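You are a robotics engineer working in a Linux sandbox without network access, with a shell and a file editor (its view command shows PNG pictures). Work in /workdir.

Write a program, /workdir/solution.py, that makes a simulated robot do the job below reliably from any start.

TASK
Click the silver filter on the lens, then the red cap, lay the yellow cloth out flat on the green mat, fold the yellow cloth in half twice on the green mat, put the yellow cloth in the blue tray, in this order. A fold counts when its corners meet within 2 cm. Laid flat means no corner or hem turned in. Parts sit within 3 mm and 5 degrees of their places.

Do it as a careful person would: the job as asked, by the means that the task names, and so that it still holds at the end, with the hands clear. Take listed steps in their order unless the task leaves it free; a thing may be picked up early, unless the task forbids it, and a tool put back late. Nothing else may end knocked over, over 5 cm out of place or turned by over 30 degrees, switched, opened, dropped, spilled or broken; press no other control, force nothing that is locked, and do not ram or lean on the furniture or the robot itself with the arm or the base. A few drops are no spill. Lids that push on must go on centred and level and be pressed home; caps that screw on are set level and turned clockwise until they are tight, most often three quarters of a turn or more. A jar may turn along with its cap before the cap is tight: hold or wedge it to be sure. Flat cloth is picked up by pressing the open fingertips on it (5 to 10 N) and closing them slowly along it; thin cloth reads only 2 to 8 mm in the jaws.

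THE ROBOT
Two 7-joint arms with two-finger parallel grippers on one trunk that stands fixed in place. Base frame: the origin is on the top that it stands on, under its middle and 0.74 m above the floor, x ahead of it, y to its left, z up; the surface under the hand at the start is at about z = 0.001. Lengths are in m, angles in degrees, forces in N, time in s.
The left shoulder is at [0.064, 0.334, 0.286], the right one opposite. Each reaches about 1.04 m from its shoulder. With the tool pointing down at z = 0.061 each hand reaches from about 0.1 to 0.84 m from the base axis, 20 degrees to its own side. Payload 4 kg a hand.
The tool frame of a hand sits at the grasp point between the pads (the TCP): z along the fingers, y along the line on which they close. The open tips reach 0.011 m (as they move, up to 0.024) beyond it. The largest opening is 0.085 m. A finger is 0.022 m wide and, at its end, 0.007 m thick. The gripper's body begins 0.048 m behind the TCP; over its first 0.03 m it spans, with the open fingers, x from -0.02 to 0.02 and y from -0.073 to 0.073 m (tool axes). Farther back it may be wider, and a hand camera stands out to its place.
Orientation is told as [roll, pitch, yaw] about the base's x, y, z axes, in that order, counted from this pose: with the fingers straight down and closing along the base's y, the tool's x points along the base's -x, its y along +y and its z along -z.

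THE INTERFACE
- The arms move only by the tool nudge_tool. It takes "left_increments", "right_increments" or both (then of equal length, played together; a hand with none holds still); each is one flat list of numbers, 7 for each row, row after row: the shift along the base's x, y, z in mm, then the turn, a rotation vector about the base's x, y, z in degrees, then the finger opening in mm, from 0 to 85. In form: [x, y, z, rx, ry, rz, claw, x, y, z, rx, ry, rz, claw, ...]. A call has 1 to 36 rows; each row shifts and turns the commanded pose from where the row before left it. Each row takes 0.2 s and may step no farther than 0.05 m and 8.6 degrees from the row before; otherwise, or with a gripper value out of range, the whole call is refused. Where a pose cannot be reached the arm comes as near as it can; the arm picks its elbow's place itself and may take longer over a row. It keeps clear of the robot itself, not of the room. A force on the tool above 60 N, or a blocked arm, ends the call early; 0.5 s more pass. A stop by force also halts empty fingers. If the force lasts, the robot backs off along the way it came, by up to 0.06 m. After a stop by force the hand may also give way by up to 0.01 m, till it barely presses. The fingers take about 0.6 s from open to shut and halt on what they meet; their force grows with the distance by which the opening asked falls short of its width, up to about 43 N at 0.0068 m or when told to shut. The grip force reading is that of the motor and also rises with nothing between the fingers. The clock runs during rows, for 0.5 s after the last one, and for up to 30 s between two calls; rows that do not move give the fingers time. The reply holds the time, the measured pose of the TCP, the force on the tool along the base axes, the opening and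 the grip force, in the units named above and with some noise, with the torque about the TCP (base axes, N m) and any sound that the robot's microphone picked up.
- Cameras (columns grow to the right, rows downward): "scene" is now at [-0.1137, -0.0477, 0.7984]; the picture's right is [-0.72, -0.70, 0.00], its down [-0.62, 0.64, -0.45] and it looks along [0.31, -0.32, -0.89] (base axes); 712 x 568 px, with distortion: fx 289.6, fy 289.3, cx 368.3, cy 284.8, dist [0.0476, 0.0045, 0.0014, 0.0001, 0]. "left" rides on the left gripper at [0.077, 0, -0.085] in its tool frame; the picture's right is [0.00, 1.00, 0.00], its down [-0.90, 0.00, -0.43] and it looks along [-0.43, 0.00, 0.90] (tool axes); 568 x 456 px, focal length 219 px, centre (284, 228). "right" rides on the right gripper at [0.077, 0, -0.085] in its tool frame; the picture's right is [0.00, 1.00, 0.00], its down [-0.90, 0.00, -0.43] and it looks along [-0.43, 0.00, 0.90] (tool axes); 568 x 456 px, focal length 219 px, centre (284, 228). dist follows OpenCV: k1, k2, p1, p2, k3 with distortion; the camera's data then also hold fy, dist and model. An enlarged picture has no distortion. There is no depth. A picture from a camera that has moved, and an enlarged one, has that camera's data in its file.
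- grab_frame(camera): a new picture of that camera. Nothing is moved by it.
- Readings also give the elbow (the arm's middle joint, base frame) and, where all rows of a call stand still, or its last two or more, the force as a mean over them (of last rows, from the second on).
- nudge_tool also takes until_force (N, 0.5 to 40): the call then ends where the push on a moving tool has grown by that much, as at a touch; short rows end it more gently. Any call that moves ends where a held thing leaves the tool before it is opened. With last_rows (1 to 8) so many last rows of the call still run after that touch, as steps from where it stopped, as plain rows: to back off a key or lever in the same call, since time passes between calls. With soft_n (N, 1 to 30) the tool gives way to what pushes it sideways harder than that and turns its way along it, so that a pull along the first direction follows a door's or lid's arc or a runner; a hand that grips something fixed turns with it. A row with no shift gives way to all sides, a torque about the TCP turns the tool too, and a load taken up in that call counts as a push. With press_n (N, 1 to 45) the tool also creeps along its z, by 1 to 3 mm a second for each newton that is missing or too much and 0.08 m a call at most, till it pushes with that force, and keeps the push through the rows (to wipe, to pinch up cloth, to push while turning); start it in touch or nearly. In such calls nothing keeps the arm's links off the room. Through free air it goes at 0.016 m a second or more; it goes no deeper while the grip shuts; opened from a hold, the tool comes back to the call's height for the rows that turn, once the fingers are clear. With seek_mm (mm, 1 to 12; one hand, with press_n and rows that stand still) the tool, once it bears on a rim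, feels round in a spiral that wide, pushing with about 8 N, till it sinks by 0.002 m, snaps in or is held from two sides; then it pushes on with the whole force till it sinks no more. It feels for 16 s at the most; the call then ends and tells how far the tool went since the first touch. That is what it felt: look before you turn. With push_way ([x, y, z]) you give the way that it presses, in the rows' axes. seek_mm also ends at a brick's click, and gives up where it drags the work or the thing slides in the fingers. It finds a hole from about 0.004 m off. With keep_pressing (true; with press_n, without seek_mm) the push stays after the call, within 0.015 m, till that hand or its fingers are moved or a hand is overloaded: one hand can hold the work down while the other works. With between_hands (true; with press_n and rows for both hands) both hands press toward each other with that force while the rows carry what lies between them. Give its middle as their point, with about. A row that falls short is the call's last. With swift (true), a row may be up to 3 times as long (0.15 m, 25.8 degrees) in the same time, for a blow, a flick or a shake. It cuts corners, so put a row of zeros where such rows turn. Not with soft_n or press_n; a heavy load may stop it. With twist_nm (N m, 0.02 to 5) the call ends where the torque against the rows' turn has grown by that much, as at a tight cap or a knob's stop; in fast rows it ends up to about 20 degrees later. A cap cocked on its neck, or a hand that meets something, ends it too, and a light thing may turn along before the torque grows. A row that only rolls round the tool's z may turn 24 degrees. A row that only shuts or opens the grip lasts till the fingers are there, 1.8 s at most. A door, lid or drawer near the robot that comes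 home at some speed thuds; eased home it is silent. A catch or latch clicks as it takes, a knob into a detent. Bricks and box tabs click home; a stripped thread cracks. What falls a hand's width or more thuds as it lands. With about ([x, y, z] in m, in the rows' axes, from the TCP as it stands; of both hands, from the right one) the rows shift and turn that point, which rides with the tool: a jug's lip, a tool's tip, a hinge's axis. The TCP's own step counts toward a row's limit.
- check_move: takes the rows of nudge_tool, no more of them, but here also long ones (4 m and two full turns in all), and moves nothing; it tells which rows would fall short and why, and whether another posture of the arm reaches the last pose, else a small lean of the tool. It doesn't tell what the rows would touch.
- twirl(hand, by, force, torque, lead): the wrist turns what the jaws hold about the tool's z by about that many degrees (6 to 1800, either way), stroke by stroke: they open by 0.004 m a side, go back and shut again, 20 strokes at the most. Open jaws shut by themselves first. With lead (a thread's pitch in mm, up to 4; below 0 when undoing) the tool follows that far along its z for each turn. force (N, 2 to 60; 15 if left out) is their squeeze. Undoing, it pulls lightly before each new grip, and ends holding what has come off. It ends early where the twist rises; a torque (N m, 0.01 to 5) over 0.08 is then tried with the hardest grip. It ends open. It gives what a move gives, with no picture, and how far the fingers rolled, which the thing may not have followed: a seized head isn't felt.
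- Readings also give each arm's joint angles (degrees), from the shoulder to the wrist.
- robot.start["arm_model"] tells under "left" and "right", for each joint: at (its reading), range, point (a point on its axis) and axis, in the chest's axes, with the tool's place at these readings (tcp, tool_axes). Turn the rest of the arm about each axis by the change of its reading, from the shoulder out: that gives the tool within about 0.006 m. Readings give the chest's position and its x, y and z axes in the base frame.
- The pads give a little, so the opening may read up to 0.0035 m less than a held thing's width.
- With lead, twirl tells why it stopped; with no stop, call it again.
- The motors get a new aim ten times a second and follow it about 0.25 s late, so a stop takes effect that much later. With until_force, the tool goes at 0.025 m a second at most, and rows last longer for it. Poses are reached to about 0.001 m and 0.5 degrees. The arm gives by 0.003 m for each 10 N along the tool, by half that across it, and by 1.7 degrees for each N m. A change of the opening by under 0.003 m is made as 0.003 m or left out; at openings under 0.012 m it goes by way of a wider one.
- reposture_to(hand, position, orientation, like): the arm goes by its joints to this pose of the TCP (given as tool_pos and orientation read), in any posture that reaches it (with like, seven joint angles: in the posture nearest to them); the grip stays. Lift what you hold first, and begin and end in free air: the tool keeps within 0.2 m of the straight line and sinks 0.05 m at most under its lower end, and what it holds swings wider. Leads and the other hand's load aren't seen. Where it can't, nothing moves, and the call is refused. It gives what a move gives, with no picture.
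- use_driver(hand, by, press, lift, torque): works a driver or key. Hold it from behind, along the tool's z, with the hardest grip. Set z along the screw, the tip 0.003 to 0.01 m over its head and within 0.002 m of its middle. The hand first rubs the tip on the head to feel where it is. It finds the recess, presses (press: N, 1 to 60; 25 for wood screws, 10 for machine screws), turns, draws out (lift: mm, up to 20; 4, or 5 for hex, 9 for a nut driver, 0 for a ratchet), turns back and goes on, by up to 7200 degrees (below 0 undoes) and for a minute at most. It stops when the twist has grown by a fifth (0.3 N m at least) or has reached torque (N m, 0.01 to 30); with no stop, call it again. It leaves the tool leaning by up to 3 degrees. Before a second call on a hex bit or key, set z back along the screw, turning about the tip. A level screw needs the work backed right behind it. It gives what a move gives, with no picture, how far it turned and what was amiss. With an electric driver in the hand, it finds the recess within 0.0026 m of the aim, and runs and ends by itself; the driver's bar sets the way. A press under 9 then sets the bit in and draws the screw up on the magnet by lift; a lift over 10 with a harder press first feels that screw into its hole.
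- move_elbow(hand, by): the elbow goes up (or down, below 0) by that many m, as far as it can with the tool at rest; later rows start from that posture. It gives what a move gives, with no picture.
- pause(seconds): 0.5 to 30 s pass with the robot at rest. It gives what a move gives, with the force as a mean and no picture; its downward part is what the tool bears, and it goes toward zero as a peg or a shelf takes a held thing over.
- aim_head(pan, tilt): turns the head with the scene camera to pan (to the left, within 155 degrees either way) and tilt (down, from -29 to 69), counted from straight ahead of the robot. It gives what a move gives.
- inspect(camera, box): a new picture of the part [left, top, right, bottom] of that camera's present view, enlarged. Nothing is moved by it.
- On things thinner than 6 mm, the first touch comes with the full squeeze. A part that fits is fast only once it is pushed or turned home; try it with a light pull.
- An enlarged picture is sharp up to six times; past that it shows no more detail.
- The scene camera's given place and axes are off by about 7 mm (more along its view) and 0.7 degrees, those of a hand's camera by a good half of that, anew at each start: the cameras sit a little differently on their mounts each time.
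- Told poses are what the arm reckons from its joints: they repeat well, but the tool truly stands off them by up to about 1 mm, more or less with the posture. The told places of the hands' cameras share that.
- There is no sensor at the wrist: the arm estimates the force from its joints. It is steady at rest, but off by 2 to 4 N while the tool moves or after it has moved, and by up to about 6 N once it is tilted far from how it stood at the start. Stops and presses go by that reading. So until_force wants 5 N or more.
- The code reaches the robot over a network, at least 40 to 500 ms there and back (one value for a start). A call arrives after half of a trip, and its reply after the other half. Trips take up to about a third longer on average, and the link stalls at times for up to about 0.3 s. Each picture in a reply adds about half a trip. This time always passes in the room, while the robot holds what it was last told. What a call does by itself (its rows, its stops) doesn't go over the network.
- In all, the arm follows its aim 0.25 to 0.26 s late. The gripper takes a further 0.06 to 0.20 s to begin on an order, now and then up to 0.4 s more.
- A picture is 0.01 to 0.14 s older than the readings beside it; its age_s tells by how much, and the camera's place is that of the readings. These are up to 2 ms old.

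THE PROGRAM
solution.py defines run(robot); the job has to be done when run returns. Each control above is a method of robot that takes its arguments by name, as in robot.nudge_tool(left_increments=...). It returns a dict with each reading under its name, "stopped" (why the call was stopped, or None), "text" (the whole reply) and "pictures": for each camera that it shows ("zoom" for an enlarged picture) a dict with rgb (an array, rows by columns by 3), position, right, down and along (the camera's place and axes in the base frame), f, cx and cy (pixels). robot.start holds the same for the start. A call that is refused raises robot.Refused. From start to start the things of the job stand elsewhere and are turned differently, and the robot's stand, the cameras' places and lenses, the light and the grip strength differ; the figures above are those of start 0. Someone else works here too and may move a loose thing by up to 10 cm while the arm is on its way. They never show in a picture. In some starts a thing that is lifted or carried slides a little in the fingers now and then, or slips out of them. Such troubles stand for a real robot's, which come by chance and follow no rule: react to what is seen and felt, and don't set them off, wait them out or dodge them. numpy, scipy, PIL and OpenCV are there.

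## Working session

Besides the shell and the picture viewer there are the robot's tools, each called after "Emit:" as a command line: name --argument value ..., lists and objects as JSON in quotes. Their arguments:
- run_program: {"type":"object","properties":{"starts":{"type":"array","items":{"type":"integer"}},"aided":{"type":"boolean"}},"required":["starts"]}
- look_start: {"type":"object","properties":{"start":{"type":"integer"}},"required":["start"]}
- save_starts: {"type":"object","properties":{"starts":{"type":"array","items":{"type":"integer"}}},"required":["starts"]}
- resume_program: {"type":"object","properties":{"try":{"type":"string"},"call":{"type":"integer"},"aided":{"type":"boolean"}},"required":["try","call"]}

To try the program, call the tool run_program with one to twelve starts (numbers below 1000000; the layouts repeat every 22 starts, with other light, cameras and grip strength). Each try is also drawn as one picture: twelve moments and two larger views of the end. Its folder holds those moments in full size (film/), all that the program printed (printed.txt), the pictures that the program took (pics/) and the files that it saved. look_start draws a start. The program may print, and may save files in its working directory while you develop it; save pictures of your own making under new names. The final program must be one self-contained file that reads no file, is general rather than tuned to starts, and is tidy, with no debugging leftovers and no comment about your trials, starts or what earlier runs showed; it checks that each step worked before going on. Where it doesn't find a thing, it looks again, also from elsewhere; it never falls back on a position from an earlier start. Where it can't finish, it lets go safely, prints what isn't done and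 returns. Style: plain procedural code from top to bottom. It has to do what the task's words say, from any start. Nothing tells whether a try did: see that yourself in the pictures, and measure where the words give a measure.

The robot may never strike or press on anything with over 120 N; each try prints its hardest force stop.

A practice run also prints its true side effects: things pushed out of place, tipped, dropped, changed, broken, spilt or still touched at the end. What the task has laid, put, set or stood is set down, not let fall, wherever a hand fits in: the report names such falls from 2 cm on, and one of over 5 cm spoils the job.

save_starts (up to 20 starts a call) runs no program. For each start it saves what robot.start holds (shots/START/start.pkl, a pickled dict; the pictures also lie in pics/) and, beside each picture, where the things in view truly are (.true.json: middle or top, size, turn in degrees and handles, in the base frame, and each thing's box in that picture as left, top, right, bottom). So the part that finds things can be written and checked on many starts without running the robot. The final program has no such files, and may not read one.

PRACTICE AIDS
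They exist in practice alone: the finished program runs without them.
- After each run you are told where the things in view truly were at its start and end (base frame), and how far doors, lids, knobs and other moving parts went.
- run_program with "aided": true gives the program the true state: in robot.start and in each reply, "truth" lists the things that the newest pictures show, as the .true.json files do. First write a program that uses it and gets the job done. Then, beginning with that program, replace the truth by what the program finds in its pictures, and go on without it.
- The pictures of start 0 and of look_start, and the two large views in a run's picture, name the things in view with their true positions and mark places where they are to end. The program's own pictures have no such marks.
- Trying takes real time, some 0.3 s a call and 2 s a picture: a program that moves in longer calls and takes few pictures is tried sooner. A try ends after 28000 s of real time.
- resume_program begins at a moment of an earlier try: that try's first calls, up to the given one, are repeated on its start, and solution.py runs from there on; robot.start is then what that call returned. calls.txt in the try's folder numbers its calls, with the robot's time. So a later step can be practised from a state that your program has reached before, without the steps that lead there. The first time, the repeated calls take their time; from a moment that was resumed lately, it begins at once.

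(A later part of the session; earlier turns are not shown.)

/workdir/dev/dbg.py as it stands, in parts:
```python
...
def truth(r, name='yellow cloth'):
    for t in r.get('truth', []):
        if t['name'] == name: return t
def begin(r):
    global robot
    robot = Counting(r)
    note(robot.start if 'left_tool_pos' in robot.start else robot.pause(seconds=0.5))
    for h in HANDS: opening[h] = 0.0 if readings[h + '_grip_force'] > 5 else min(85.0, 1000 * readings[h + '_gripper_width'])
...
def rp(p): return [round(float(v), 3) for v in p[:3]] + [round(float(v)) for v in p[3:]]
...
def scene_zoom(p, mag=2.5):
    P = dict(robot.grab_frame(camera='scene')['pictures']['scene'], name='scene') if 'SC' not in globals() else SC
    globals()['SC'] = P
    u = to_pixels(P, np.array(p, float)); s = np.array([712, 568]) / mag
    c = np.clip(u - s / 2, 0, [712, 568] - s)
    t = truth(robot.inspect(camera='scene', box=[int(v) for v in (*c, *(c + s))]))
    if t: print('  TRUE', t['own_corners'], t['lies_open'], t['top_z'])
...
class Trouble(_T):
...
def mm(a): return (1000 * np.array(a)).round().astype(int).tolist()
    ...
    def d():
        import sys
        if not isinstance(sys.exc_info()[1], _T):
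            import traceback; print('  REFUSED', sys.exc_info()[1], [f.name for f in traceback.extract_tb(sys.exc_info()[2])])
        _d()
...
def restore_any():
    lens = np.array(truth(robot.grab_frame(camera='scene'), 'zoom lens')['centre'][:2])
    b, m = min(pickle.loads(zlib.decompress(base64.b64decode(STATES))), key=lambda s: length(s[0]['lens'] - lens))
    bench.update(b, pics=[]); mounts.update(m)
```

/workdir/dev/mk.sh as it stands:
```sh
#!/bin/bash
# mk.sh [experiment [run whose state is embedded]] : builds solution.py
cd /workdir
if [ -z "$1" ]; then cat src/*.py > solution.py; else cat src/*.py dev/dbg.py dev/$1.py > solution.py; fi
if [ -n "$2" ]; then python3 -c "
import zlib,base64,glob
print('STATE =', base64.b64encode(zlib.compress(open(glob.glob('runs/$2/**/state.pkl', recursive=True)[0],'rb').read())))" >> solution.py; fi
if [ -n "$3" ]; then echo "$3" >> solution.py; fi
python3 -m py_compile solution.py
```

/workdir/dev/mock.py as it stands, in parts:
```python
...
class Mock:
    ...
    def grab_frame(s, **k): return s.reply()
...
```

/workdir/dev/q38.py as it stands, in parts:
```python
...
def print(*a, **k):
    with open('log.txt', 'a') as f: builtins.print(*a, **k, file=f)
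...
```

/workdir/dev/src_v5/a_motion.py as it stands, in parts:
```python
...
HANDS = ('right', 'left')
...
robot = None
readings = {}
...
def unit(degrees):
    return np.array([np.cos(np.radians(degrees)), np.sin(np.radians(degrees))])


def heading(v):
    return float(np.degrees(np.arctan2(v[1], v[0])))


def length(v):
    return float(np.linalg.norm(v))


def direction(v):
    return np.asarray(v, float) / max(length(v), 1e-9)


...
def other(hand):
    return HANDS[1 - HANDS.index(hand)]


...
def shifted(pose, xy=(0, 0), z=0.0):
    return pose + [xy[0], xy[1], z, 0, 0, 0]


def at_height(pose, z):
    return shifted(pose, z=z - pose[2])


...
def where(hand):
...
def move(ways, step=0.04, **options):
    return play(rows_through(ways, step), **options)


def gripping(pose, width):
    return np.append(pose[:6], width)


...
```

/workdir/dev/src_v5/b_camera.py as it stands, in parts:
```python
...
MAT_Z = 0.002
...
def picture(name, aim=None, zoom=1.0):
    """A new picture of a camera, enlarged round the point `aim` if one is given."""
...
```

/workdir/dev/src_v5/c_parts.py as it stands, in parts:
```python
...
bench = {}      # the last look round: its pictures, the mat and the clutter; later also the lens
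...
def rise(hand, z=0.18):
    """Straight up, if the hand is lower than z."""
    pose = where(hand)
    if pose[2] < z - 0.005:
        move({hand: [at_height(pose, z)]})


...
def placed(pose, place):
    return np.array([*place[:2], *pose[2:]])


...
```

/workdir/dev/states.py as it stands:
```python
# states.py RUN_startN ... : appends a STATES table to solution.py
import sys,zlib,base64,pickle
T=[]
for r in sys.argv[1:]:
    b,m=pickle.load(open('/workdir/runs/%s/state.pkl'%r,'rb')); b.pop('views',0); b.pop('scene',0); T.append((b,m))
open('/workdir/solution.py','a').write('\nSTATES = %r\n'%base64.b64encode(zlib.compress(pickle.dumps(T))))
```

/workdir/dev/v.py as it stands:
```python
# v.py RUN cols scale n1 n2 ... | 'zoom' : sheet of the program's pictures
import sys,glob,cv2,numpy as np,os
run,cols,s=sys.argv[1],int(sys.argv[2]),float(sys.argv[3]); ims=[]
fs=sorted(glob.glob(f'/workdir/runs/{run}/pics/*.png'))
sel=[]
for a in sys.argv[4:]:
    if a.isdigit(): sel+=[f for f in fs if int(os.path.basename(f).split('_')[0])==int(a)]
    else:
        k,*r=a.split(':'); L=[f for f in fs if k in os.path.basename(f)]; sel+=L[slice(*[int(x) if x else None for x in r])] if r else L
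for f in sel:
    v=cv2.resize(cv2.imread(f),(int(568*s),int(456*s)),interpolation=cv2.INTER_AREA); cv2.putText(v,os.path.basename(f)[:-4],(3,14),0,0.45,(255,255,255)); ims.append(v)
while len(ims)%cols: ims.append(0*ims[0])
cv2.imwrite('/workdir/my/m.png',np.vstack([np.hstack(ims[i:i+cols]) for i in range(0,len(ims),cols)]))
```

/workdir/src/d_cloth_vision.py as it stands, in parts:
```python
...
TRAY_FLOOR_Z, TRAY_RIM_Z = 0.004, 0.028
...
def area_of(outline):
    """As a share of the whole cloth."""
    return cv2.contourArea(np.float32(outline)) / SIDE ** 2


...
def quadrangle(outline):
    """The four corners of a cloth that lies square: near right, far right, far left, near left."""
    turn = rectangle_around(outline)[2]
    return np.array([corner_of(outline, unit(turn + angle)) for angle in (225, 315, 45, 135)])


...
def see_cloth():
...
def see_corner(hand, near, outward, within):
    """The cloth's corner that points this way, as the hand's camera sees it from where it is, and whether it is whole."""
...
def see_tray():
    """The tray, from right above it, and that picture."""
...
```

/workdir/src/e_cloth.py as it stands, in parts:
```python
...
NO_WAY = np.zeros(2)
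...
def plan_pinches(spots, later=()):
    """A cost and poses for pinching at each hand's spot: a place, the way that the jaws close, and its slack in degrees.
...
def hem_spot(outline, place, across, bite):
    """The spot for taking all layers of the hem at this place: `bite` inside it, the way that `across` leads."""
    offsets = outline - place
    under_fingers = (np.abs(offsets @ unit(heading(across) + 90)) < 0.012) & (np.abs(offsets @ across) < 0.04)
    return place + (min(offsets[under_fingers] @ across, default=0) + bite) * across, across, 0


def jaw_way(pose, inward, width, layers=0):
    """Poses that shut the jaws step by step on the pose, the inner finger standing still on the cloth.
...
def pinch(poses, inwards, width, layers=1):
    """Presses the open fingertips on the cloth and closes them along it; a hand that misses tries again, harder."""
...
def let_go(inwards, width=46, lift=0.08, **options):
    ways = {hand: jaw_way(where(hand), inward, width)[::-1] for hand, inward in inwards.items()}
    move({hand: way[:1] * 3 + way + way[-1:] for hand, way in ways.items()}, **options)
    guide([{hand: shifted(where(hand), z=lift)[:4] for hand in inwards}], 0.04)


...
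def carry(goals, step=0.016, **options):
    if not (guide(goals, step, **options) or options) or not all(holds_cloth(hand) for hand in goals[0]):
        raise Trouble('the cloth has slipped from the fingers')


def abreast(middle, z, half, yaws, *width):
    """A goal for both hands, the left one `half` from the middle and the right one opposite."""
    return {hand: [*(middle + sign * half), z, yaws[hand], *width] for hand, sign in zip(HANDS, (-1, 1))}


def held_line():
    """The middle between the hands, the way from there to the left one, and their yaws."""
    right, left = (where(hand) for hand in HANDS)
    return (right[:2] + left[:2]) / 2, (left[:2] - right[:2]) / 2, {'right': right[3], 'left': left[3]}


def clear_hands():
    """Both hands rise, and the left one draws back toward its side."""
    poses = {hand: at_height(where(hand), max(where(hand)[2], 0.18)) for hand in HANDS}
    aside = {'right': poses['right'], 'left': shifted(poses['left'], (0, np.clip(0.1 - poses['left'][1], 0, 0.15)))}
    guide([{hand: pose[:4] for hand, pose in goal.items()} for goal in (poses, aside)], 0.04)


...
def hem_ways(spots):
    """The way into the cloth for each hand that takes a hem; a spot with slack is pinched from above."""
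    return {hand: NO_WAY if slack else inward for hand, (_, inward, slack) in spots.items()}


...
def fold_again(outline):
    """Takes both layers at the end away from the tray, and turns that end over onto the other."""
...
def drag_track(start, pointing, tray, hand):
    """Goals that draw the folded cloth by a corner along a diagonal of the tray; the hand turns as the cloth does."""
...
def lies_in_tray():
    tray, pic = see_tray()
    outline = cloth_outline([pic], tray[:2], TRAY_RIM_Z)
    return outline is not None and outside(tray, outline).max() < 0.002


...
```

View /workdir/runs/112_start0/film.png

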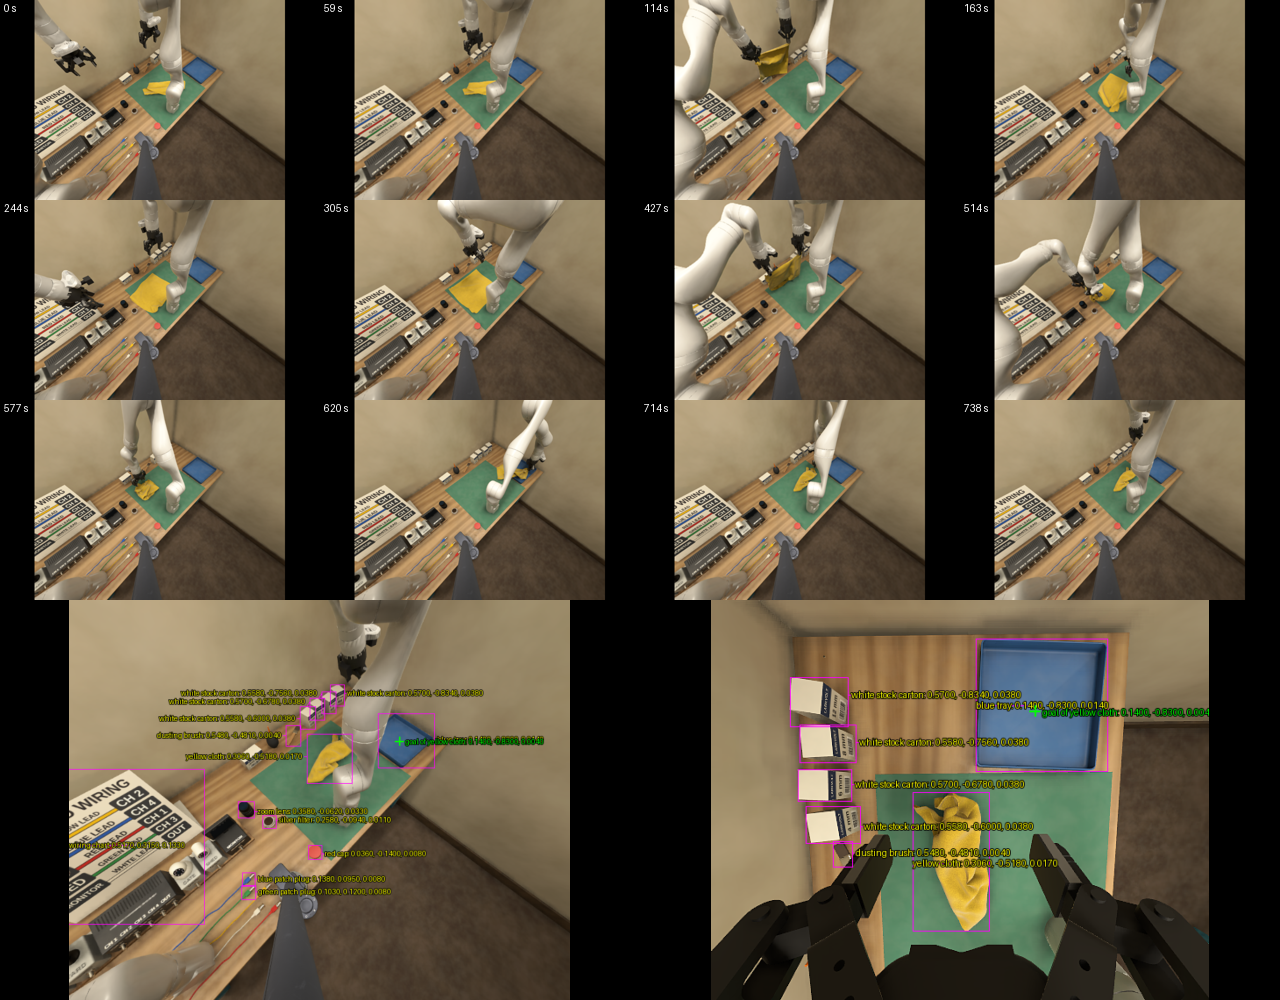

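```bash
cd /workdir; cat > dev/q39.py <<'EOF'
import builtins, sys
def rel(tag):
    t = truth(robot.grab_frame(camera='scene'))
    if not t: return print(tag, None)
    E = np.array(t['own_corners'])[IDX]; o = E[0, :2]
    print(tag.ljust(8), ' '.join('%d,%d,%d' % (1000 * (p[:2] - o) @ WAY, 1000 * (o[0] - p[0]), 1000 * p[2]) for p in E), '| hand', ' '.join('%d,%d,%d' % (1000 * (where(h)[:2] - o) @ WAY, 1000 * (o[0] - where(h)[0]), 1000 * where(h)[2]) for h in HANDS if where(h)[2] < 0.25), [round(1e4 * readings[h + '_gripper_width']) for h in HANDS])
def order_corners():
    global IDX, WAY
    C = np.array(truth(robot.grab_frame(camera='scene'))['own_corners']); WAY = np.array([0, np.sign(bench['tray'][1] - bench['lane'])])
    k = np.argsort(-C[:, :2] @ WAY); a = sorted(k[:2], key=lambda i: C[i, 2]); other_end = lambda i: [j for j in k[2:] if (j - i) % 2][0]
    IDX = [a[0], a[1], other_end(a[1]), other_end(a[0])]
_guide = guide
def guide(goals, *a, **k):
    n = sys._getframe(1).f_code.co_name
    if n == 'fold_again': rel('landed')
    r = _guide(goals, *a, **k)
    if n == 'fold_again': rel('released')
    return r
_iron = iron
def iron(corner, way, along):
    _iron(corner, way, along); rel('ironed')
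    if along[0] > 0: return
    hand = min(HANDS, key=lambda h: where(h)[2])
    pose = at_height(where(hand), MAT_Z + 0.0034) * [1, 1, 1, 1, 0, 0]
    def shot(): move({hand: [gripping(shifted(placed(pose, corner + 0.06 * along - 0.02 * way), z=0.06), 85)]}); picture(hand, [*corner, 0], 2.5)
    shot()
    for pin, w, inset in ((0.064, 46, 0.016), (0.064, 46, 0.016)):
        p = shifted(placed(pose, corner + inset * along - pin * way), z=0.003)
        shut = jaw_way(p, -way, w); wide = jaw_way(p, -way, 85)[-2::-1]
        move({hand: [shut[-2] + [0, 0, z, 0, 0, 0, 0] for z in (0.04, 0.04, 0.04, 0.012, 0.004)]}, 0.03)
        move({hand: shut[-2:-1] * 3 + shut[-2::-1] + shut + shut[-1:]}, press_n=8, push_way=[0, 0, -1]); rel('crimped'); picture(hand, [*corner, 0], 2.5)
        dz = where(hand)[2] - shut[-1][2]
        move({hand: [q + [0, 0, dz, 0, 0, 0, 0] for q in wide[:1] * 2 + wide + wide[-1:]]}, press_n=6, push_way=[0, 0, -1])
        rise(hand, 0.045); rel('opened'); shot()
def run(r):
    begin(r); restore_any()
    outline = see_cloth(); order_corners(); rel('strip')
    fold_again(outline)
EOF
dev/mk.sh q39; python3 dev/states.py 108_start10; python3 - <<'EOF'
import glob,re,ast,numpy as np
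for f in sorted(glob.glob('/workdir/runs/1[01][2-9]_*/log.txt')):
    L=open(f).read().split('\n')
    for i,l in enumerate(L):
        m=re.search(r'see_cloth (#\d+ )?\(a([\d.]+),(\[.*?\]),(.*)\)$',l)
        if m and float(m[2])>0.95:
            t=ast.literal_eval(m[4]); C=np.array(t[1]); s=np.linalg.norm(C-np.roll(C,1,0),axis=1)
            if t[0]<0.985 or C[:,2].max()>12 or s.min()<340: print(f.split('/')[3],m[2],m[3],t[0],s.round().astype(int),C[:,2],L[i+1].split()[:1], 'FOLD' if any('landed' in x or ' fold ' in x for x in L[i+1:i+5]) else '')
EOF
```

```text
102_start0 1.022 [345,355,349,346] 0.98 [347 343 346 348] [3 5 7 3] ['fold'] FOLD
102_start1 1.014 [345,353,343,352] 0.98 [353 347 344 344] [6 7 3 3] ['fold'] FOLD
102_start10 1.017 [344,352,342,356] 0.98 [356 347 343 344] [3 5 3 3] ['fold'] FOLD
102_start11 0.996 [347,352,346,349] 0.97 [350 348 347 350] [5 6 5 3] ['fold'] FOLD
102_start12 0.985 [340,352,345,348] 0.96 [345 343 345 345] [12  6  7 12] ['fold'] FOLD
102_start16 1.022 [346,358,348,347] 0.98 [347 347 345 349] [4 5 5 3] ['fold'] FOLD
102_start2 1.006 [347,355,341,350] 0.98 [349 346 345 342] [11  6  3  3] ['fold'] FOLD
102_start4 0.991 [342,342,341,342] 0.97 [337 347 343 338] [ 3  3  3 13] ['fold'] FOLD
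102_start6 1.008 [344,350,342,348] 0.99 [350 349 339 344] [3 3 4 3] ['fold'] FOLD
102_start8 1.016 [344,354,345,351] 0.99 [349 339 345 346] [15  6  6  3] ['fold'] FOLD
103_start0 1.027 [351,353,352,357] 0.98 [353 345 346 351] [13  6  6  3] ['fold'] FOLD
103_start10 1.013 [345,354,345,350] 0.98 [348 346 346 348] [11  5  3  3] ['fold'] FOLD
103_start11 1.000 [344,353,332,351] 0.98 [353 344 344 338] [4 7 5 3] ['fold'] FOLD
103_start13 1.000 [345,351,349,351] 0.98 [355 348 344 351] [3 7 4 3] ['fold'] FOLD
104_start0 1.009 [343,357,347,348] 0.97 [347 342 346 346] [6 4 3 3] ['{mid}'] FOLD
104_start10 0.980 [341,351,340,349] 0.94 [349 341 343 340] [4 4 3 3] ['{mid}'] FOLD
104_start11 0.981 [343,353,335,350] 0.96 [349 346 342 339] [4 5 4 3] ['{mid}'] FOLD
104_start12 1.007 [344,352,347,356] 0.98 [356 343 346 350] [9 6 8 3] ['{mid}'] FOLD
104_start2 1.018 [344,355,342,355] 0.98 [355 346 346 340] [3 6 3 3] ['{v2}'] FOLD
104_start4 1.010 [349,339,354,348] 0.99 [336 349 348 354] [22  3  3 11] ['{mid}'] FOLD
104_start5 0.956 [338,348,337,335] 0.91 [346 327 334 335] [18 13  3  8] ['draw_open'] 
104_start6 0.976 [344,354,326,351] 0.96 [349 341 345 330] [20  5  5  3] ['{mid}'] FOLD
105_start1 1.014 [351,341,347,354] 0.98 [352 344 332 350] [18 16  5  3] ['fold'] FOLD
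105_start13 0.992 [343,355,341,346] 0.97 [342 346 340 349] [7 3 4 3] ['fold'] FOLD
105_start14 1.019 [349,351,346,354] 0.99 [355 346 346 348] [13  8  6  3] ['fold'] FOLD
105_start16 1.018 [347,343,359,357] 0.98 [355 342 332 352] [12  4 25  3] ['fold'] FOLD
105_start16 1.040 [352,353,345,348] 0.98 [351 346 345 339] [ 3 18  3 20] ['draw_open'] 
105_start16 0.964 [335,335,342,347] 0.92 [329 324 343 340] [ 9 19  3 20] ['draw_open'] 
105_start16 1.017 [345,350,338,356] 0.98 [346 336 346 335] [13  3  8  3] ['LIMIT'] 
105_start21 1.023 [348,344,345,353] 0.99 [342 351 341 343] [15 18  6  3] ['fold'] FOLD
105_start3 1.003 [344,353,344,353] 0.97 [350 346 344 342] [14  4  9 15] ['fold'] FOLD
105_start4 0.972 [349,347,341,331] 0.95 [334 346 348 341] [18  3  9 11] ['fold'] FOLD
105_start7 0.998 [331,351,349,355] 0.95 [356 314 337 350] [10  3  4  3] ['fold'] FOLD
105_start7 0.976 [321,351,347,357] 0.92 [357 295 331 348] [5 5 3 3] ['draw_open'] 
105_start7 1.031 [335,355,359,357] 0.97 [351 334 353 353] [ 4  9 15  8] ['fold'] FOLD
105_start8 1.003 [343,350,345,335] 0.98 [350 341 336 339] [11  3 10  3] ['lay_out'] FOLD
105_start8 0.998 [340,347,350,337] 0.97 [346 349 335 330] [3 3 4 3] ['fold'] FOLD
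105_start9 0.985 [344,344,341,355] 0.96 [352 346 343 344] [7 3 3 5] ['fold'] FOLD
108_start0 1.045 [346,348,348,352] 0.98 [335 341 351 350] [ 5 19  3  3] ['draw_open'] FOLD
108_start10 1.008 [345,351,344,351] 0.98 [353 345 343 342] [3 6 3 3] ['draw_open'] FOLD
108_start10 1.002 [337,353,352,354] 0.97 [350 351 338 344] [ 5 16  3 11] ['LIMIT'] 
108_start12 0.998 [349,352,341,331] 0.95 [322 349 344 331] [ 8 16 13 19] ['draw_open'] 
108_start12 1.022 [342,344,357,350] 0.99 [346 350 348 346] [13  7  3  3] ['draw_open'] FOLD
108_start2 0.999 [346,351,347,349] 0.97 [352 343 342 349] [3 5 5 3] ['draw_open'] FOLD
108_start21 1.018 [345,353,346,349] 0.98 [348 346 343 346] [7 5 3 4] ['draw_open'] FOLD
108_start4 0.992 [342,352,341,342] 0.98 [342 346 344 339] [ 3  3  7 18] ['draw_open'] FOLD
108_start8 1.017 [345,354,345,350] 0.98 [350 344 344 346] [3 5 5 3] ['draw_open'] FOLD
112_start0 1.003 [346,347,355,343] 0.96 [331 341 338 342] [ 9 22  8  3] ['draw_open'] FOLD
112_start0 1.015 [347,331,351,349] 0.97 [339 312 332 347] [ 3  9  5 17] ['draw_open'] FOLD
112_start1 1.008 [357,351,331,349] 0.97 [350 351 348 331] [ 8 17  5  3] ['draw_open'] FOLD
112_start10 1.017 [345,351,350,348] 0.98 [345 341 345 350] [21  5  5  3] ['draw_open'] FOLD
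112_start11 0.984 [339,356,345,346] 0.96 [349 342 344 347] [3 6 3 3] ['draw_open'] FOLD
112_start12 0.981 [345,350,345,350] 0.96 [351 347 344 349] [3 6 4 3] ['draw_open'] FOLD
112_start2 1.020 [346,356,340,354] 0.98 [354 347 345 344] [3 7 5 3] ['draw_open'] FOLD
112_start21 1.012 [342,352,338,358] 0.98 [342 350 341 359] [7 4 3 3] ['draw_open'] 
112_start4 0.967 [343,353,323,350] 0.94 [346 350 327 343] [5 3 3 3] ['draw_open'] 
112_start4 1.002 [334,353,344,348] 0.96 [332 347 341 348] [ 4  3 16 18] ['draw_open'] FOLD
112_start6 1.008 [344,350,346,354] 0.98 [354 345 344 348] [3 6 4 3] ['draw_open'] FOLD
112_start8 0.962 [349,344,468,201] 0.9 [328 344 253 236] [ 3 17  4  3] ['draw_open'] 
112_start8 1.002 [345,351,347,328] 0.96 [311 333 342 343] [16 16  3  8] ['draw_open'] FOLD
112_start8 1.013 [340,345,350,349] 0.98 [330 350 345 348] [ 3  3 19  7] ['draw_open'] FOLD
```

Emit:
resume_program --try "108_start10" --call 96 --aided true

```text
start 10: the program ran to its end; ended at 439 s after 67 calls; force stops 0; side effects: none; picture: runs/113_start10/film.png
truly, at the start (base frame, m): zoom lens middle [0.255, -0.07, 0.033], turned -179.0 degrees; silver filter middle [0.011, -0.098, 0.012], turned 156.0 degrees; red cap middle [0.167, 0.002, 0.007], turned 136.0 degrees; yellow cloth middle [0.239, -0.358, 0.012], its own corners [[0.098, -0.435, 0.015], [0.244, -0.572, 0.003], [0.32, -0.267, 0.003], [0.307, -0.163, 0.01]], 43% lying open; green mat top [0.228, -0.38, 0.002], turned 90.0 degrees; lens tray top [0.137, -0.777, 0.004], turned -89.0 degrees; white stock carton middle [0.558, -0.55, 0.038], turned -84.0 degrees; dusting brush middle [0.549, -0.431, 0.004], turned -65.0 degrees; dust blower middle [0.568, -0.32, 0.063], turned 90.0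 degrees; white stock carton middle [0.57, -0.628, 0.038], turned -93.0 degrees; white stock carton middle [0.558, -0.706, 0.038], turned -88.0 degrees; white stock carton middle [0.563, -0.19, 0.03], turned -86.0 degrees; white stock carton middle [0.57, -0.784, 0.038], turned -99.0 degrees
truly, at the end (base frame, m): zoom lens middle [0.255, -0.07, 0.033], turned -179.0 degrees; silver filter middle [0.011, -0.098, 0.012], turned 156.0 degrees; red cap middle [0.167, 0.002, 0.007], turned 136.0 degrees; yellow cloth middle [0.391, -0.245, 0.007], its own corners [[0.473, -0.333, 0.003], [0.474, -0.333, 0.005], [0.469, -0.336, 0.016], [0.467, -0.325, 0.011]], 27% lying open; green mat top [0.228, -0.38, 0.002], turned 90.0 degrees; lens tray top [0.137, -0.777, 0.004], turned -89.0 degrees; dust blower middle [0.568, -0.32, 0.063], turned 90.0 degrees; white stock carton middle [0.563, -0.19, 0.03], turned -86.0 degrees; dusting brush middle [0.549, -0.431, 0.004], turned -65.0 degrees; white stock carton middle [0.558, -0.55, 0.038], turned -84.0 degrees; wiring chart middle [0.517, 0.365, 0.133], turned -90.0 degrees; white stock carton middle [0.57, -0.628, 0.038], turned -93.0 degrees; blue patch plug middle [0.138, 0.145, 0.008], turned -25.0 degrees; green patch plug middle [0.103, 0.17, 0.008], turned -25.0 degrees
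strip    0,0,3 1,-1,4 -345,-5,3 -350,1,3 | hand  [851, 67]
landed   0,0,3 0,0,5 -61,-3,29 -59,7,12 | hand -63,125,13 -58,22,12 [38, 38]
released 0,0,3 0,0,5 -47,-3,17 -60,4,13 | hand -7,129,75 -3,23,77 [301, 301]
ironed   0,0,3 0,0,5 2,3,19 -4,9,16 | hand -51,157,40 [301, 851]
ironed   0,0,3 0,-1,5 2,3,18 -12,3,12 | hand -45,11,42 [851, 851]
crimped  0,0,3 -2,-1,5 -25,5,24 -32,4,13 | hand -60,14,6 [58, 851]
opened   0,0,3 0,-1,5 4,3,17 -11,3,11 | hand -24,17,42 [848, 851]
crimped  0,0,3 -1,-1,4 -29,8,25 -32,5,13 | hand -59,14,6 [51, 851]
opened   0,0,3 0,-1,5 3,4,16 -8,5,11 | hand -24,19,44 [851, 851]
```

```bash
cd /workdir; python3 dev/v.py 113_start10 3 0.8 zoom:-5:
```

```text
(no output)
```

View /workdir/my/m.png

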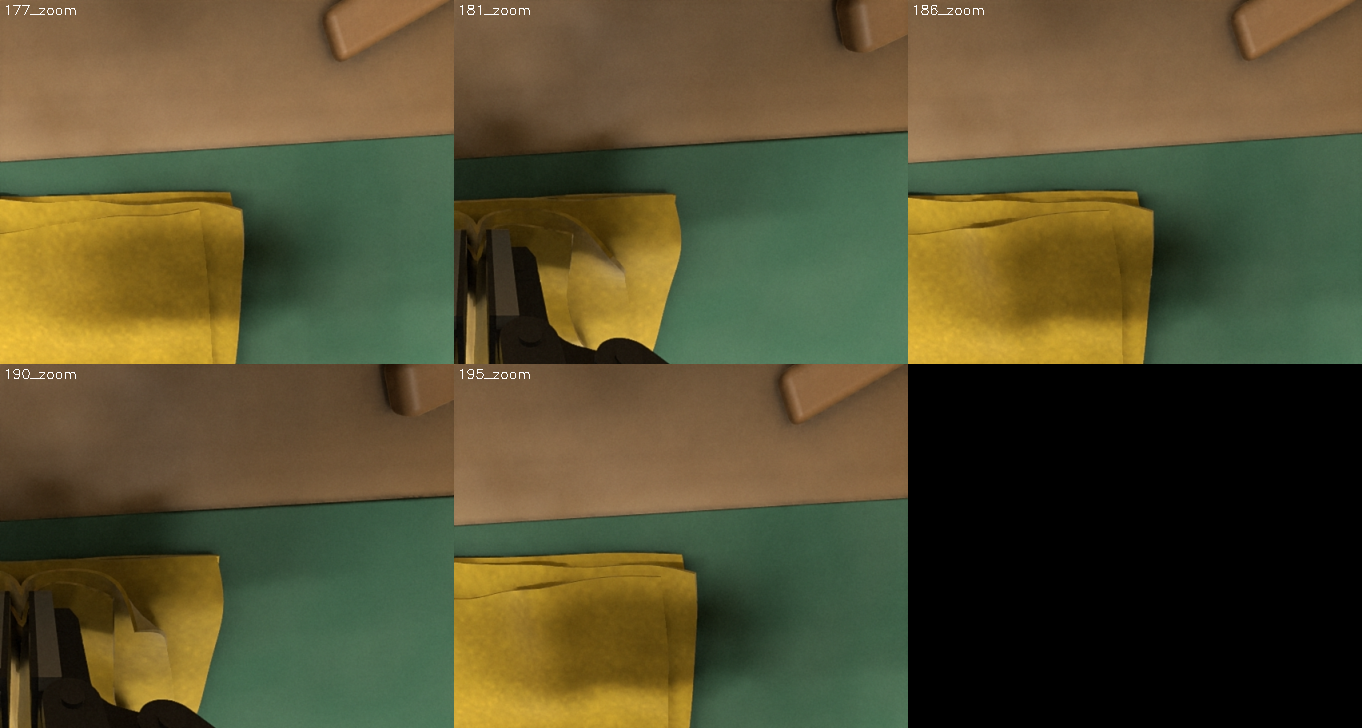

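```bash
cd /workdir; python3 dev/fs.py 108 2; python3 dev/fs.py 105 2; cat runs/107*/printed.txt | cut -c1-200; cat dev/q34.py | head -60
```

```text
1  hand -35 seen -6,-167 | l -5,-6,3 0,0,2 -41,-5,27 -35,-15,11 | r -5,-5,3 0,1,2 8,-2,13 -22,-14,24 | s -4,-2,3 -1,15,1 18,20,7 4,5,22 
2  hand -28 seen 0,-165 | l 0,0,3 -6,-1,5 -42,-2,9 -31,-8,9 | r 2,0,3 -5,-2,5 8,4,20 -18,-9,28 | s 1,0,3 -7,-3,5 9,3,15 -20,-11,24 
4  hand -29 seen -1,-175 | l 0,0,3 0,-5,5 -37,-14,27 -111,-144,12 | r 0,0,3 0,-4,5 -1,-7,15 -110,-144,13 | s 0,0,3 -1,-3,5 -6,0,10 -109,-141,11 
6  hand -28 seen 0,-174 | l 0,0,3 0,-3,5 -48,-7,22 -38,-6,10 | r 0,0,3 0,-2,5 4,6,14 -17,0,26 | s 1,0,3 1,-1,5 6,7,7 -5,6,19 
8  hand -30 seen -1,-171 | l 2,-6,4 0,0,3 -34,3,16 -31,-2,13 | r 3,-6,3 1,0,3 11,2,17 -14,-2,26 | s 5,-6,3 3,0,3 24,0,8 -3,1,21 
10 hand -30 seen -2,-164 | l 0,0,3 -15,7,4 -33,2,35 -204,-176,3 | r 0,0,3 -15,7,4 5,3,14 -204,-176,3 | s -1,3,3 -17,9,4 44,-1,12 -147,-180,17 
11 hand -34 seen -5,-168 | l 0,0,3 0,0,5 -41,-7,24 -35,-3,11 | r 0,0,3 -1,0,4 12,-13,18 -18,-3,31 | s 0,0,3 -1,0,4 10,-14,19 -6,4,17 
12 hand -27 seen 0,-162 | l -89,-30,7 0,0,4 -5,4,4 -26,-13,12 | r -87,-29,7 1,0,4 -4,6,4 2,-11,21 | s 18,5,18 0,0,3 -3,7,3 24,-8,14 
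16 hand -31 seen -3,-165 | l 0,0,3 -1,5,3 -38,0,29 -32,-7,13 | r 0,0,3 -1,6,3 7,-1,10 -17,-9,24 | s 0,0,3 -2,6,3 6,-1,9 -6,-4,20 
21 hand -26 seen 1,-175 | l 0,0,3 2,0,5 -31,-13,19 -118,-115,7 | r 0,0,3 2,0,4 -6,-14,25 -119,-115,7 | s -1,0,3 3,0,4 -5,-6,20 -118,-111,7 
1  hand -17 seen 17,10 | l 2,2,26 0,0,3 -37,7,14 -39,7,24 | r 5,-2,18 1,-1,3 0,3,29 9,-2,24 | s 8,-4,11 3,-1,3 0,-2,19 14,-2,14 
4  hand -21 seen 14,11 | l 8,-2,13 0,0,10 -51,19,19 -31,9,30 | r 9,-3,11 0,0,9 -4,10,30 -5,12,25 | s 9,-3,11 0,0,9 -5,4,18 0,5,19 
7  hand -31 seen 5,-22 | l -1,-26,12 0,0,9 -24,10,31 -58,6,13 | r 0,-28,9 0,0,8 0,-7,11 -8,-7,32 | s 0,-29,5 1,1,7 1,-17,8 -7,-15,17 
9  hand -25 seen 10,-1 | l 8,-3,5 0,0,4 -52,7,19 -24,-1,41 | r 8,-5,6 0,0,3 0,-3,18 4,-4,16 | s 7,-6,5 -1,-1,3 -5,-6,14 3,-6,13 
14 hand -34 seen 2,0 | l -20,-18,16 0,0,8 -148,132,60 -36,16,15 | r -21,-18,18 0,0,7 -152,132,56 -9,13,21 | s -16,-21,14 3,0,5 -122,136,45 24,10,12 
19 hand -58 seen -21,-29 | l 0,0,9 -27,-34,14 -70,-22,20 -52,-23,27 | r 0,0,9 -27,-34,15 -34,-20,23 -38,-24,6 | s 0,0,9 -27,-37,11 -27,-26,9 -38,-24,6 
21 hand -18 seen 15,5 | l 7,-3,16 -6,1,39 -39,4,13 0,0,9 | r 15,-5,4 19,-2,4 7,1,26 5,0,3 | s 17,-4,3 18,-4,5 22,0,15 6,0,3 
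flat hands [[300,-425,300],[330,280,331]] [[113,-550,5],[462,-540,5],[457,-193,5],[110,-192,3]] 0.99 #9
cost 0.00020602077908367473 [[0.429, -0.516, 0.002, 91, 0, 0], [0.426, -0.217, 0.002, 91, 0, 0]]
pinched hands [[433,-517,3],[430,-219,3]] [[115,-550,5],[439,-541,5],[443,-200,5],[114,-192,3]] 0.94 #16
hanging hands [[478,-521,355],[474,-213,355]] [[448,-547,27],[483,-545,357],[482,-189,351],[458,-193,30]] 0.1 #20
  TRUE [[0.47, -0.548, 0.026], [0.483, -0.545, 0.357], [0.482, -0.189, 0.35], [0.482, -0.193, 0.029]] 0.06 0.372
comb hands [[389,-523,262],[384,-216,261]] [[481,-545,3],[394,-547,264],[393,-191,261],[468,-195,3]] 0.28 #24
  TRUE [[0.481, -0.545, 0.003], [0.394, -0.547, 0.264], [0.393, -0.191, 0.261], [0.468, -0.195, 0.003]] 0.28 0.278
back hands [[254,-525,134],[249,-217,134]] [[483,-549,3],[259,-549,136],[254,-192,135],[469,-195,3]] 0.65 #27
  TRUE [[0.483, -0.549, 0.003], [0.259, -0.549, 0.137], [0.254, -0.192, 0.135], [0.469, -0.195, 0.003]] 0.65 0.151
ends [[483, -548], [470, -195]]
landed hands [[455,-527,8],[443,-219,8]] [[483,-549,3],[460,-550,10],[453,-197,8],[471,-195,3]] 0.49 #32
released hands [[477,-527,86],[466,-218,86]] [[483,-549,3],[466,-549,5],[467,-195,5],[472,-195,3]] 0.49 #37
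strip hands [[300,-425,300],[330,280,330]] [[483,-549,3],[466,-549,5],[467,-195,5],[472,-195,3]] 0.49 #48
0.5059876879402325 [[308, -548], [484, -547], [467, -191], [300, -186]]
cost 11.209069384102023 [[0.327, -0.224, 0.002, 358, 6, 0], [0.437, -0.229, 0.002, 178, 3, 0]]
pinched hands [[329,-221,4],[439,-229,4]] [[481,-548,3],[466,-547,7],[474,-220,15],[469,-222,4]] 0.45 #55
hanging hands [[329,-176,354],[442,-184,354]] [[488,-196,21],[475,-214,33],[478,-173,359],[472,-179,348]] 0.07 #59
  TRUE [[0.489, -0.157, 0.022], [0.479, -0.181, 0.032], [0.478, -0.174, 0.359], [0.472, -0.179, 0.348]] 0.06 0.372
comb hands [[328,-267,262],[438,-274,262]] [[496,-163,4],[471,-206,4],[475,-265,267],[468,-269,256]] 0.18 #62
  TRUE [[0.496, -0.163, 0.004], [0.471, -0.206, 0.004], [0.475, -0.265, 0.267], [0.468, -0.269, 0.257]] 0.18 0.279
back hands [[325,-401,134],[433,-409,136]] [[486,-176,3],[478,-202,4],[470,-399,140],[463,-405,130]] 0.32 #65
  TRUE [[0.486, -0.176, 0.003], [0.478, -0.202, 0.004], [0.47, -0.399, 0.14], [0.463, -0.405, 0.13]] 0.32 0.153
ends [[333, -182], [480, -255]]
landed hands [[342,-227,12],[439,-275,11]] [[497,-178,3],[486,-203,4],[477,-274,18],[470,-274,7]] 0.26 #70
released hands [[352,-206,89],[448,-254,88]] [[498,-178,3],[487,-203,4],[484,-263,12],[473,-259,7]] 0.27 #75
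square hands [[300,-425,300],[330,280,330]] [[498,-178,3],[487,-203,4],[484,-263,12],[473,-259,7]] 0.27 #86
0.2701155236399038 [[306, -345], [495, -370], [499, -179], [336, -184]]
def rel(tag):
    t = truth(robot.grab_frame(camera='scene'))
    if not t: return print(tag, None)
    E = np.array(t['own_corners'])[IDX]
    print(tag, 'hands', str([mm(where(h)[:3]) for h in HANDS]).replace(' ', ''), str(mm(E)).replace(' ', ''), t['lies_open'], '#%d' % CALLS[0])
def shots(z=1.3, aim=None):
    for h in HANDS: picture(h, where(h)[:3] if aim is None else [*aim[h], 0], z)
def fold(outline, times):
    corners = quadrangle(outline)
    order = (1, 2) if times == 1 else (3, 2) if bench['tray'][1] < bench['lane'] else (1, 0)
    held = dict(zip(HANDS, corners[list(order)]))
    way = direction(sum(held.values()) / 2 - corners.mean(axis=0))
    along = {hand: direction(held[other(hand)] - held[hand]) for hand in HANDS}
    way = unit(heading(along['right']) + np.sign(np.cross(along['right'], way)) * 90)
    insets = {hand: 0.028 for hand in HANDS}
    spots = {hand: hem_spot(outline, held[hand] + insets[hand] * along[hand], -way, times) for hand in HANDS}
    cost, poses = plan_pinches(spots, [{hand: [*(spots[hand][0] - 0.2 * way), 0.14, 0] for hand in HANDS}])
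    print('cost', cost, [rp(p) for p in poses.values()])
    pinch(poses, hem_ways(spots), bite(times) + 8, times); rel('pinched')
    middle, half, yaws = held_line()
    carry([abreast(middle, 0.05, half, yaws)])
    carry([abreast(middle, 0.05, half + 0.008 * direction(half), yaws)], 0.003, until_force=6)
    half = direction(half) * (length(held_line()[1]) - 0.002)
    home = middle + 0.03 * way
    def track(steps, home):
        return [abreast(home + ahead * way, z, half, yaws) for ahead, z in steps]
    carry(track([(-0.1, 0.2), (0.015, 0.355)], home), 0.02); rel('hanging'); scene_zoom([*home, 0.1], 2.5)
    carry(track([(0.015, 0.305), (-0.075, 0.262)], home)); rel('comb'); scene_zoom([*home, 0.1], 2.5)
    carry(track([(-0.22, 0.17), (-0.21, 0.135)], home)); rel('back'); scene_zoom([*home, 0.1], 2.5)
    expected = {hand: held[hand] - 0.035 * way for hand in HANDS}
    ends = {hand: see_corner(hand, expected[hand], way - along[hand], 0.07) for hand in HANDS}
    print('ends', [mm(e) for e in ends.values()])
    half = direction(ends['left'] - ends['right']) * length(half)
    way = direction(way - (way @ direction(half)) * direction(half))
    home = sum(ends[hand] + insets[hand] * along[hand] for hand in HANDS) / 2 - (bite(times) - 4) / 1000 * way
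    carry(track([(-0.075, 0.1), (-0.015, 0.03), (0, 0.012 + 0.002 * times), (0, 0.005 + 0.003 * times)], home)); rel('landed'); shots(2)
    let_go(dict.fromkeys(HANDS, -way)); rel('released'); shots(2, ends)
    clear_hands()
def run(r):
    global IDX
    begin(r); restore_any()
    outline = see_cloth()
    C = np.array(truth(robot.grab_frame(camera='scene'))['own_corners'])[:, :2]
    IDX = [np.argmax(C @ np.array(d)) for d in ((-1, -1), (1, -1), (1, 1), (-1, 1))]
    rel('flat')
    fold(outline, 1)
    outline = see_cloth(); rel('strip'); print(area_of(outline), mm(quadrangle(outline)))
    fold(outline, 2)
    outline = see_cloth(); rel('square'); print(area_of(outline), mm(quadrangle(outline)))
```

```bash
cd /workdir; cat > dev/q40.py <<'EOF'
def rel(tag):
    t = truth(robot.grab_frame(camera='scene'))
    if not t: return print(tag, None)
    E = np.array(t['own_corners'])[IDX]
    print(tag.ljust(8), ' '.join('%d,%d,%d' % tuple(mm(p)) for p in E), '| hand', ' '.join('%d,%d,%d/%d,%d' % (*mm(where(h)[:3]), *where(h)[4:]) for h in HANDS), [round(1e4 * readings[h + '_gripper_width']) for h in HANDS])
def order_corners():
    global IDX, WAY
    C = np.array(truth(robot.grab_frame(camera='scene'))['own_corners']); WAY = np.array([0, np.sign(bench['tray'][1] - bench['lane'])])
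    k = np.argsort(-C[:, :2] @ WAY); a = sorted(k[:2], key=lambda i: C[i, 2]); other_end = lambda i: [j for j in k[2:] if (j - i) % 2][0]
    IDX = [a[1], a[0], other_end(a[0]), other_end(a[1])]
def fold_again(outline):
    corners = quadrangle(outline)
    held = dict(zip(HANDS, corners[[3, 2] if bench['tray'][1] < bench['lane'] else [1, 0]]))
    along = {hand: direction(held[other(hand)] - held[hand]) for hand in HANDS}
    way = unit(heading(along['right']) + 90)
    spots = {hand: hem_spot(outline, held[hand] + 0.028 * along[hand], -way, 0.046) for hand in HANDS}
    cost, poses = plan_pinches(spots)
    print('cost', cost, [rp(p) for p in poses.values()])
    pinch(poses, hem_ways(spots), 54, 2); rel('pinched')
    middle, half, yaws = held_line()
    home = middle + 0.046 * way
    def track(steps):
        return [abreast(home + ahead / 1000 * way, z / 1000, half, yaws) for ahead, z in steps]
    carry(track([(-80, 30)])); rel('check'); [picture(h, [*held[h], 0], 1.5) for h in HANDS]
    carry(track([(-100, 200), (30, 345)]), 0.02); rel('hanging'); scene_zoom([*home, 0.1], 2.5)
    for s in [(-60, 285), (-170, 235), (-245, 170), (-215, 135), (-160, 110)]:
        carry(track([s])); rel(str(s).replace(' ', ''))
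    ends = {hand: held[hand] - 0.02 * way for hand in HANDS}
    def between(ends): return sum(ends[hand] + 0.028 * along[hand] for hand in HANDS) / 2
    for within, step in ((0.05, (-80, 60)), (0.03, (-50, 28))):
        try: ends = {hand: see_corner(hand, ends[hand], way - along[hand], within)[0] for hand in HANDS}
        except Trouble: pass
        print('ends', [mm(e) for e in ends.values()])
        half = direction(ends['left'] - ends['right']) * length(half)
        home = between(ends)
        carry(track([step]))
    carry(track([(-40, 16)])); rel('landed'); [picture(h, where(h)[:3], 2) for h in HANDS]
    let_go(dict.fromkeys(HANDS, -way), 58, lift=0.025); rel('released')
    half += 0.008 * direction(half)
    guide([abreast(home - 0.018 * way, z / 1000, half, yaws, 6) for z in (35, 35, 35, 16, 5, 5, 40)], 0.006); rel('patted'); [picture(h, [*ends[h], 0], 2) for h in HANDS]
    clear_hands()
def into_tray(outline):
    tray = see_tray()[0]
    hand = 'right'
    tip, *beside = quadrangle(outline)[[0, 1, 3] if tray[1] < bench['lane'] else [3, 2, 0]]
    inward = direction(sum(direction(corner - tip) for corner in beside))
    place = tip + 0.024 * inward
    goals = drag_track(place, -inward, tray, hand)
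    cost, poses = plan_pinches({hand: (place, unit(heading(inward) + 90), 0)}, goals[2::4] + goals[-1:])
    print('cost', cost)
    pinch(poses, {hand: NO_WAY}, 85); rel('pinched')
    yaw = where(hand)[3]
    carry([{hand: [*goal[hand][:3], yaw + goal[hand][3]]} for goal in goals], 0.02); rel('down')
    x, y, _, yaw = where(hand)[:4]
    steps = [(3, 0), (3, 12), (3, 30), (50, 30), (50, 6), (50, 6), (50, 6), (5, 6), (60, 6)]
    guide([{hand: [x, y, TRAY_FLOOR_Z + z / 1000, yaw, width]} for z, width in steps], 0.009)
def run(r):
    begin(r); restore_any()
    outline = see_cloth(); order_corners(); rel('strip')
    fold_again(outline)
    outline = see_cloth(); rel('square'); print(area_of(outline), mm(quadrangle(outline)))
    into_tray(outline); print(lies_in_tray()); rel('end')
EOF
dev/mk.sh q40; python3 dev/states.py 108_start10 108_start6
```

```text
(no output)
```

Emit:
resume_program --try "108_start10" --call 96 --aided true

```text
start 10: the program ran to its end; ended at 454 s after 76 calls; force stops 0; side effects: none; picture: runs/114_start10/film.png
truly, at the start (base frame, m): zoom lens middle [0.255, -0.07, 0.033], turned -179.0 degrees; silver filter middle [0.011, -0.098, 0.012], turned 156.0 degrees; red cap middle [0.167, 0.002, 0.007], turned 136.0 degrees; yellow cloth middle [0.239, -0.358, 0.012], its own corners [[0.098, -0.435, 0.015], [0.244, -0.572, 0.003], [0.32, -0.267, 0.003], [0.307, -0.163, 0.01]], 43% lying open; green mat top [0.228, -0.38, 0.002], turned 90.0 degrees; lens tray top [0.137, -0.777, 0.004], turned -89.0 degrees; white stock carton middle [0.558, -0.55, 0.038], turned -84.0 degrees; dusting brush middle [0.549, -0.431, 0.004], turned -65.0 degrees; dust blower middle [0.568, -0.32, 0.063], turned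 90.0 degrees; white stock carton middle [0.57, -0.628, 0.038], turned -93.0 degrees; white stock carton middle [0.558, -0.706, 0.038], turned -88.0 degrees; white stock carton middle [0.563, -0.19, 0.03], turned -86.0 degrees; white stock carton middle [0.57, -0.784, 0.038], turned -99.0 degrees
truly, at the end (base frame, m): zoom lens middle [0.255, -0.07, 0.033], turned -179.0 degrees; silver filter middle [0.011, -0.098, 0.012], turned 156.0 degrees; red cap middle [0.167, 0.002, 0.007], turned 136.0 degrees; yellow cloth middle [0.126, -0.772, 0.009], its own corners [[0.201, -0.661, 0.008], [0.209, -0.677, 0.009], [0.197, -0.687, 0.012], [0.192, -0.685, 0.009]], 28% lying open; green mat top [0.228, -0.38, 0.002], turned 90.0 degrees; lens tray top [0.137, -0.777, 0.004], turned -89.0 degrees; wiring chart middle [0.517, 0.365, 0.133], turned -90.0 degrees; blue tray middle [0.137, -0.777, 0.014], turned -89.0 degrees; blue patch plug middle [0.138, 0.145, 0.008], turned -25.0 degrees; green patch plug middle [0.103, 0.17, 0.008], turned -25.0 degrees; white stock carton middle [0.558, -0.706, 0.038], turned -88.0 degrees; white stock carton middle [0.57, -0.628, 0.038], turned -93.0 degrees; white stock carton middle [0.558, -0.55, 0.038], turned -84.0 degrees
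strip    475,-513,4 474,-512,3 473,-162,3 479,-167,3 | hand 300,-390,300/0,-19 331,280,329/0,0 [851, 67]
cost 3.7829405529773674 [[0.328, -0.194, 0.002, 354, 6, -1], [0.446, -0.202, 0.002, 174, 0, 0]]
pinched  472,-512,5 472,-512,3 470,-201,4 477,-196,10 | hand 330,-191,4/5,-5 448,-203,3/0,-5 [83, 80]
check    472,-512,5 472,-512,3 463,-233,19 471,-230,25 | hand 325,-228,26/7,-2 442,-236,23/-6,0 [67, 70]
hanging  485,-139,16 482,-134,12 476,-124,341 485,-123,347 | hand 337,-115,345/8,1 456,-128,345/-4,-6 [67, 70]
  TRUE [[0.482, -0.126, 0.012], [0.485, -0.139, 0.016], [0.485, -0.123, 0.346], [0.476, -0.124, 0.341]] 0.05 0.363
(-60,285) 485,-153,5 480,-125,3 467,-213,281 475,-211,288 | hand 328,-206,284/9,2 446,-217,284/-2,-10 [67, 70]
(-170,235) 485,-165,8 480,-146,4 456,-325,233 464,-323,237 | hand 317,-315,235/8,1 436,-327,235/1,-19 [67, 48]
(-245,170) 486,-177,9 482,-159,7 449,-399,167 457,-397,172 | hand 311,-390,170/9,-8 429,-400,171/2,-25 [67, 48]
(-215,135) 486,-177,9 482,-159,7 452,-370,131 460,-368,135 | hand 313,-359,134/9,-7 432,-372,135/0,-21 [67, 48]
(-160,110) 486,-177,10 482,-159,7 456,-314,105 465,-313,109 | hand 320,-305,110/9,-2 437,-316,109/-3,-13 [67, 48]
ends [[310, -157], [478, -155]]
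ends [[310, -158], [478, -155]]
landed   486,-176,9 482,-158,6 469,-193,12 478,-193,16 | hand 331,-198,16/9,2 450,-196,17/-2,-3 [67, 48]
released 487,-177,7 482,-159,4 469,-182,7 476,-178,12 | hand 333,-168,37/7,1 452,-166,36/-5,-1 [579, 579]
patted   487,-176,6 482,-159,3 469,-179,7 477,-180,8 | hand 326,-176,40/5,1 459,-173,40/-2,-2 [58, 51]
square   487,-176,6 482,-159,3 469,-179,7 477,-180,8 | hand 300,-390,300/0,-19 330,280,330/0,0 [851, 51]
0.2780778535260292 [[295, -327], [480, -344], [485, -158], [308, -156]]
cost 0.0013843624136127253
pinched  484,-181,8 480,-163,6 468,-183,7 476,-184,9 | hand 316,-312,3/0,0 330,280,330/0,0 [48, 51]
down     209,-677,10 201,-661,8 192,-684,9 198,-687,10 | hand 70,-847,8/0,0 330,280,330/0,0 [45, 51]
True
end      209,-677,9 201,-661,8 192,-685,9 197,-687,12 | hand 240,-657,300/0,-19 330,280,330/0,0 [851, 51]
```

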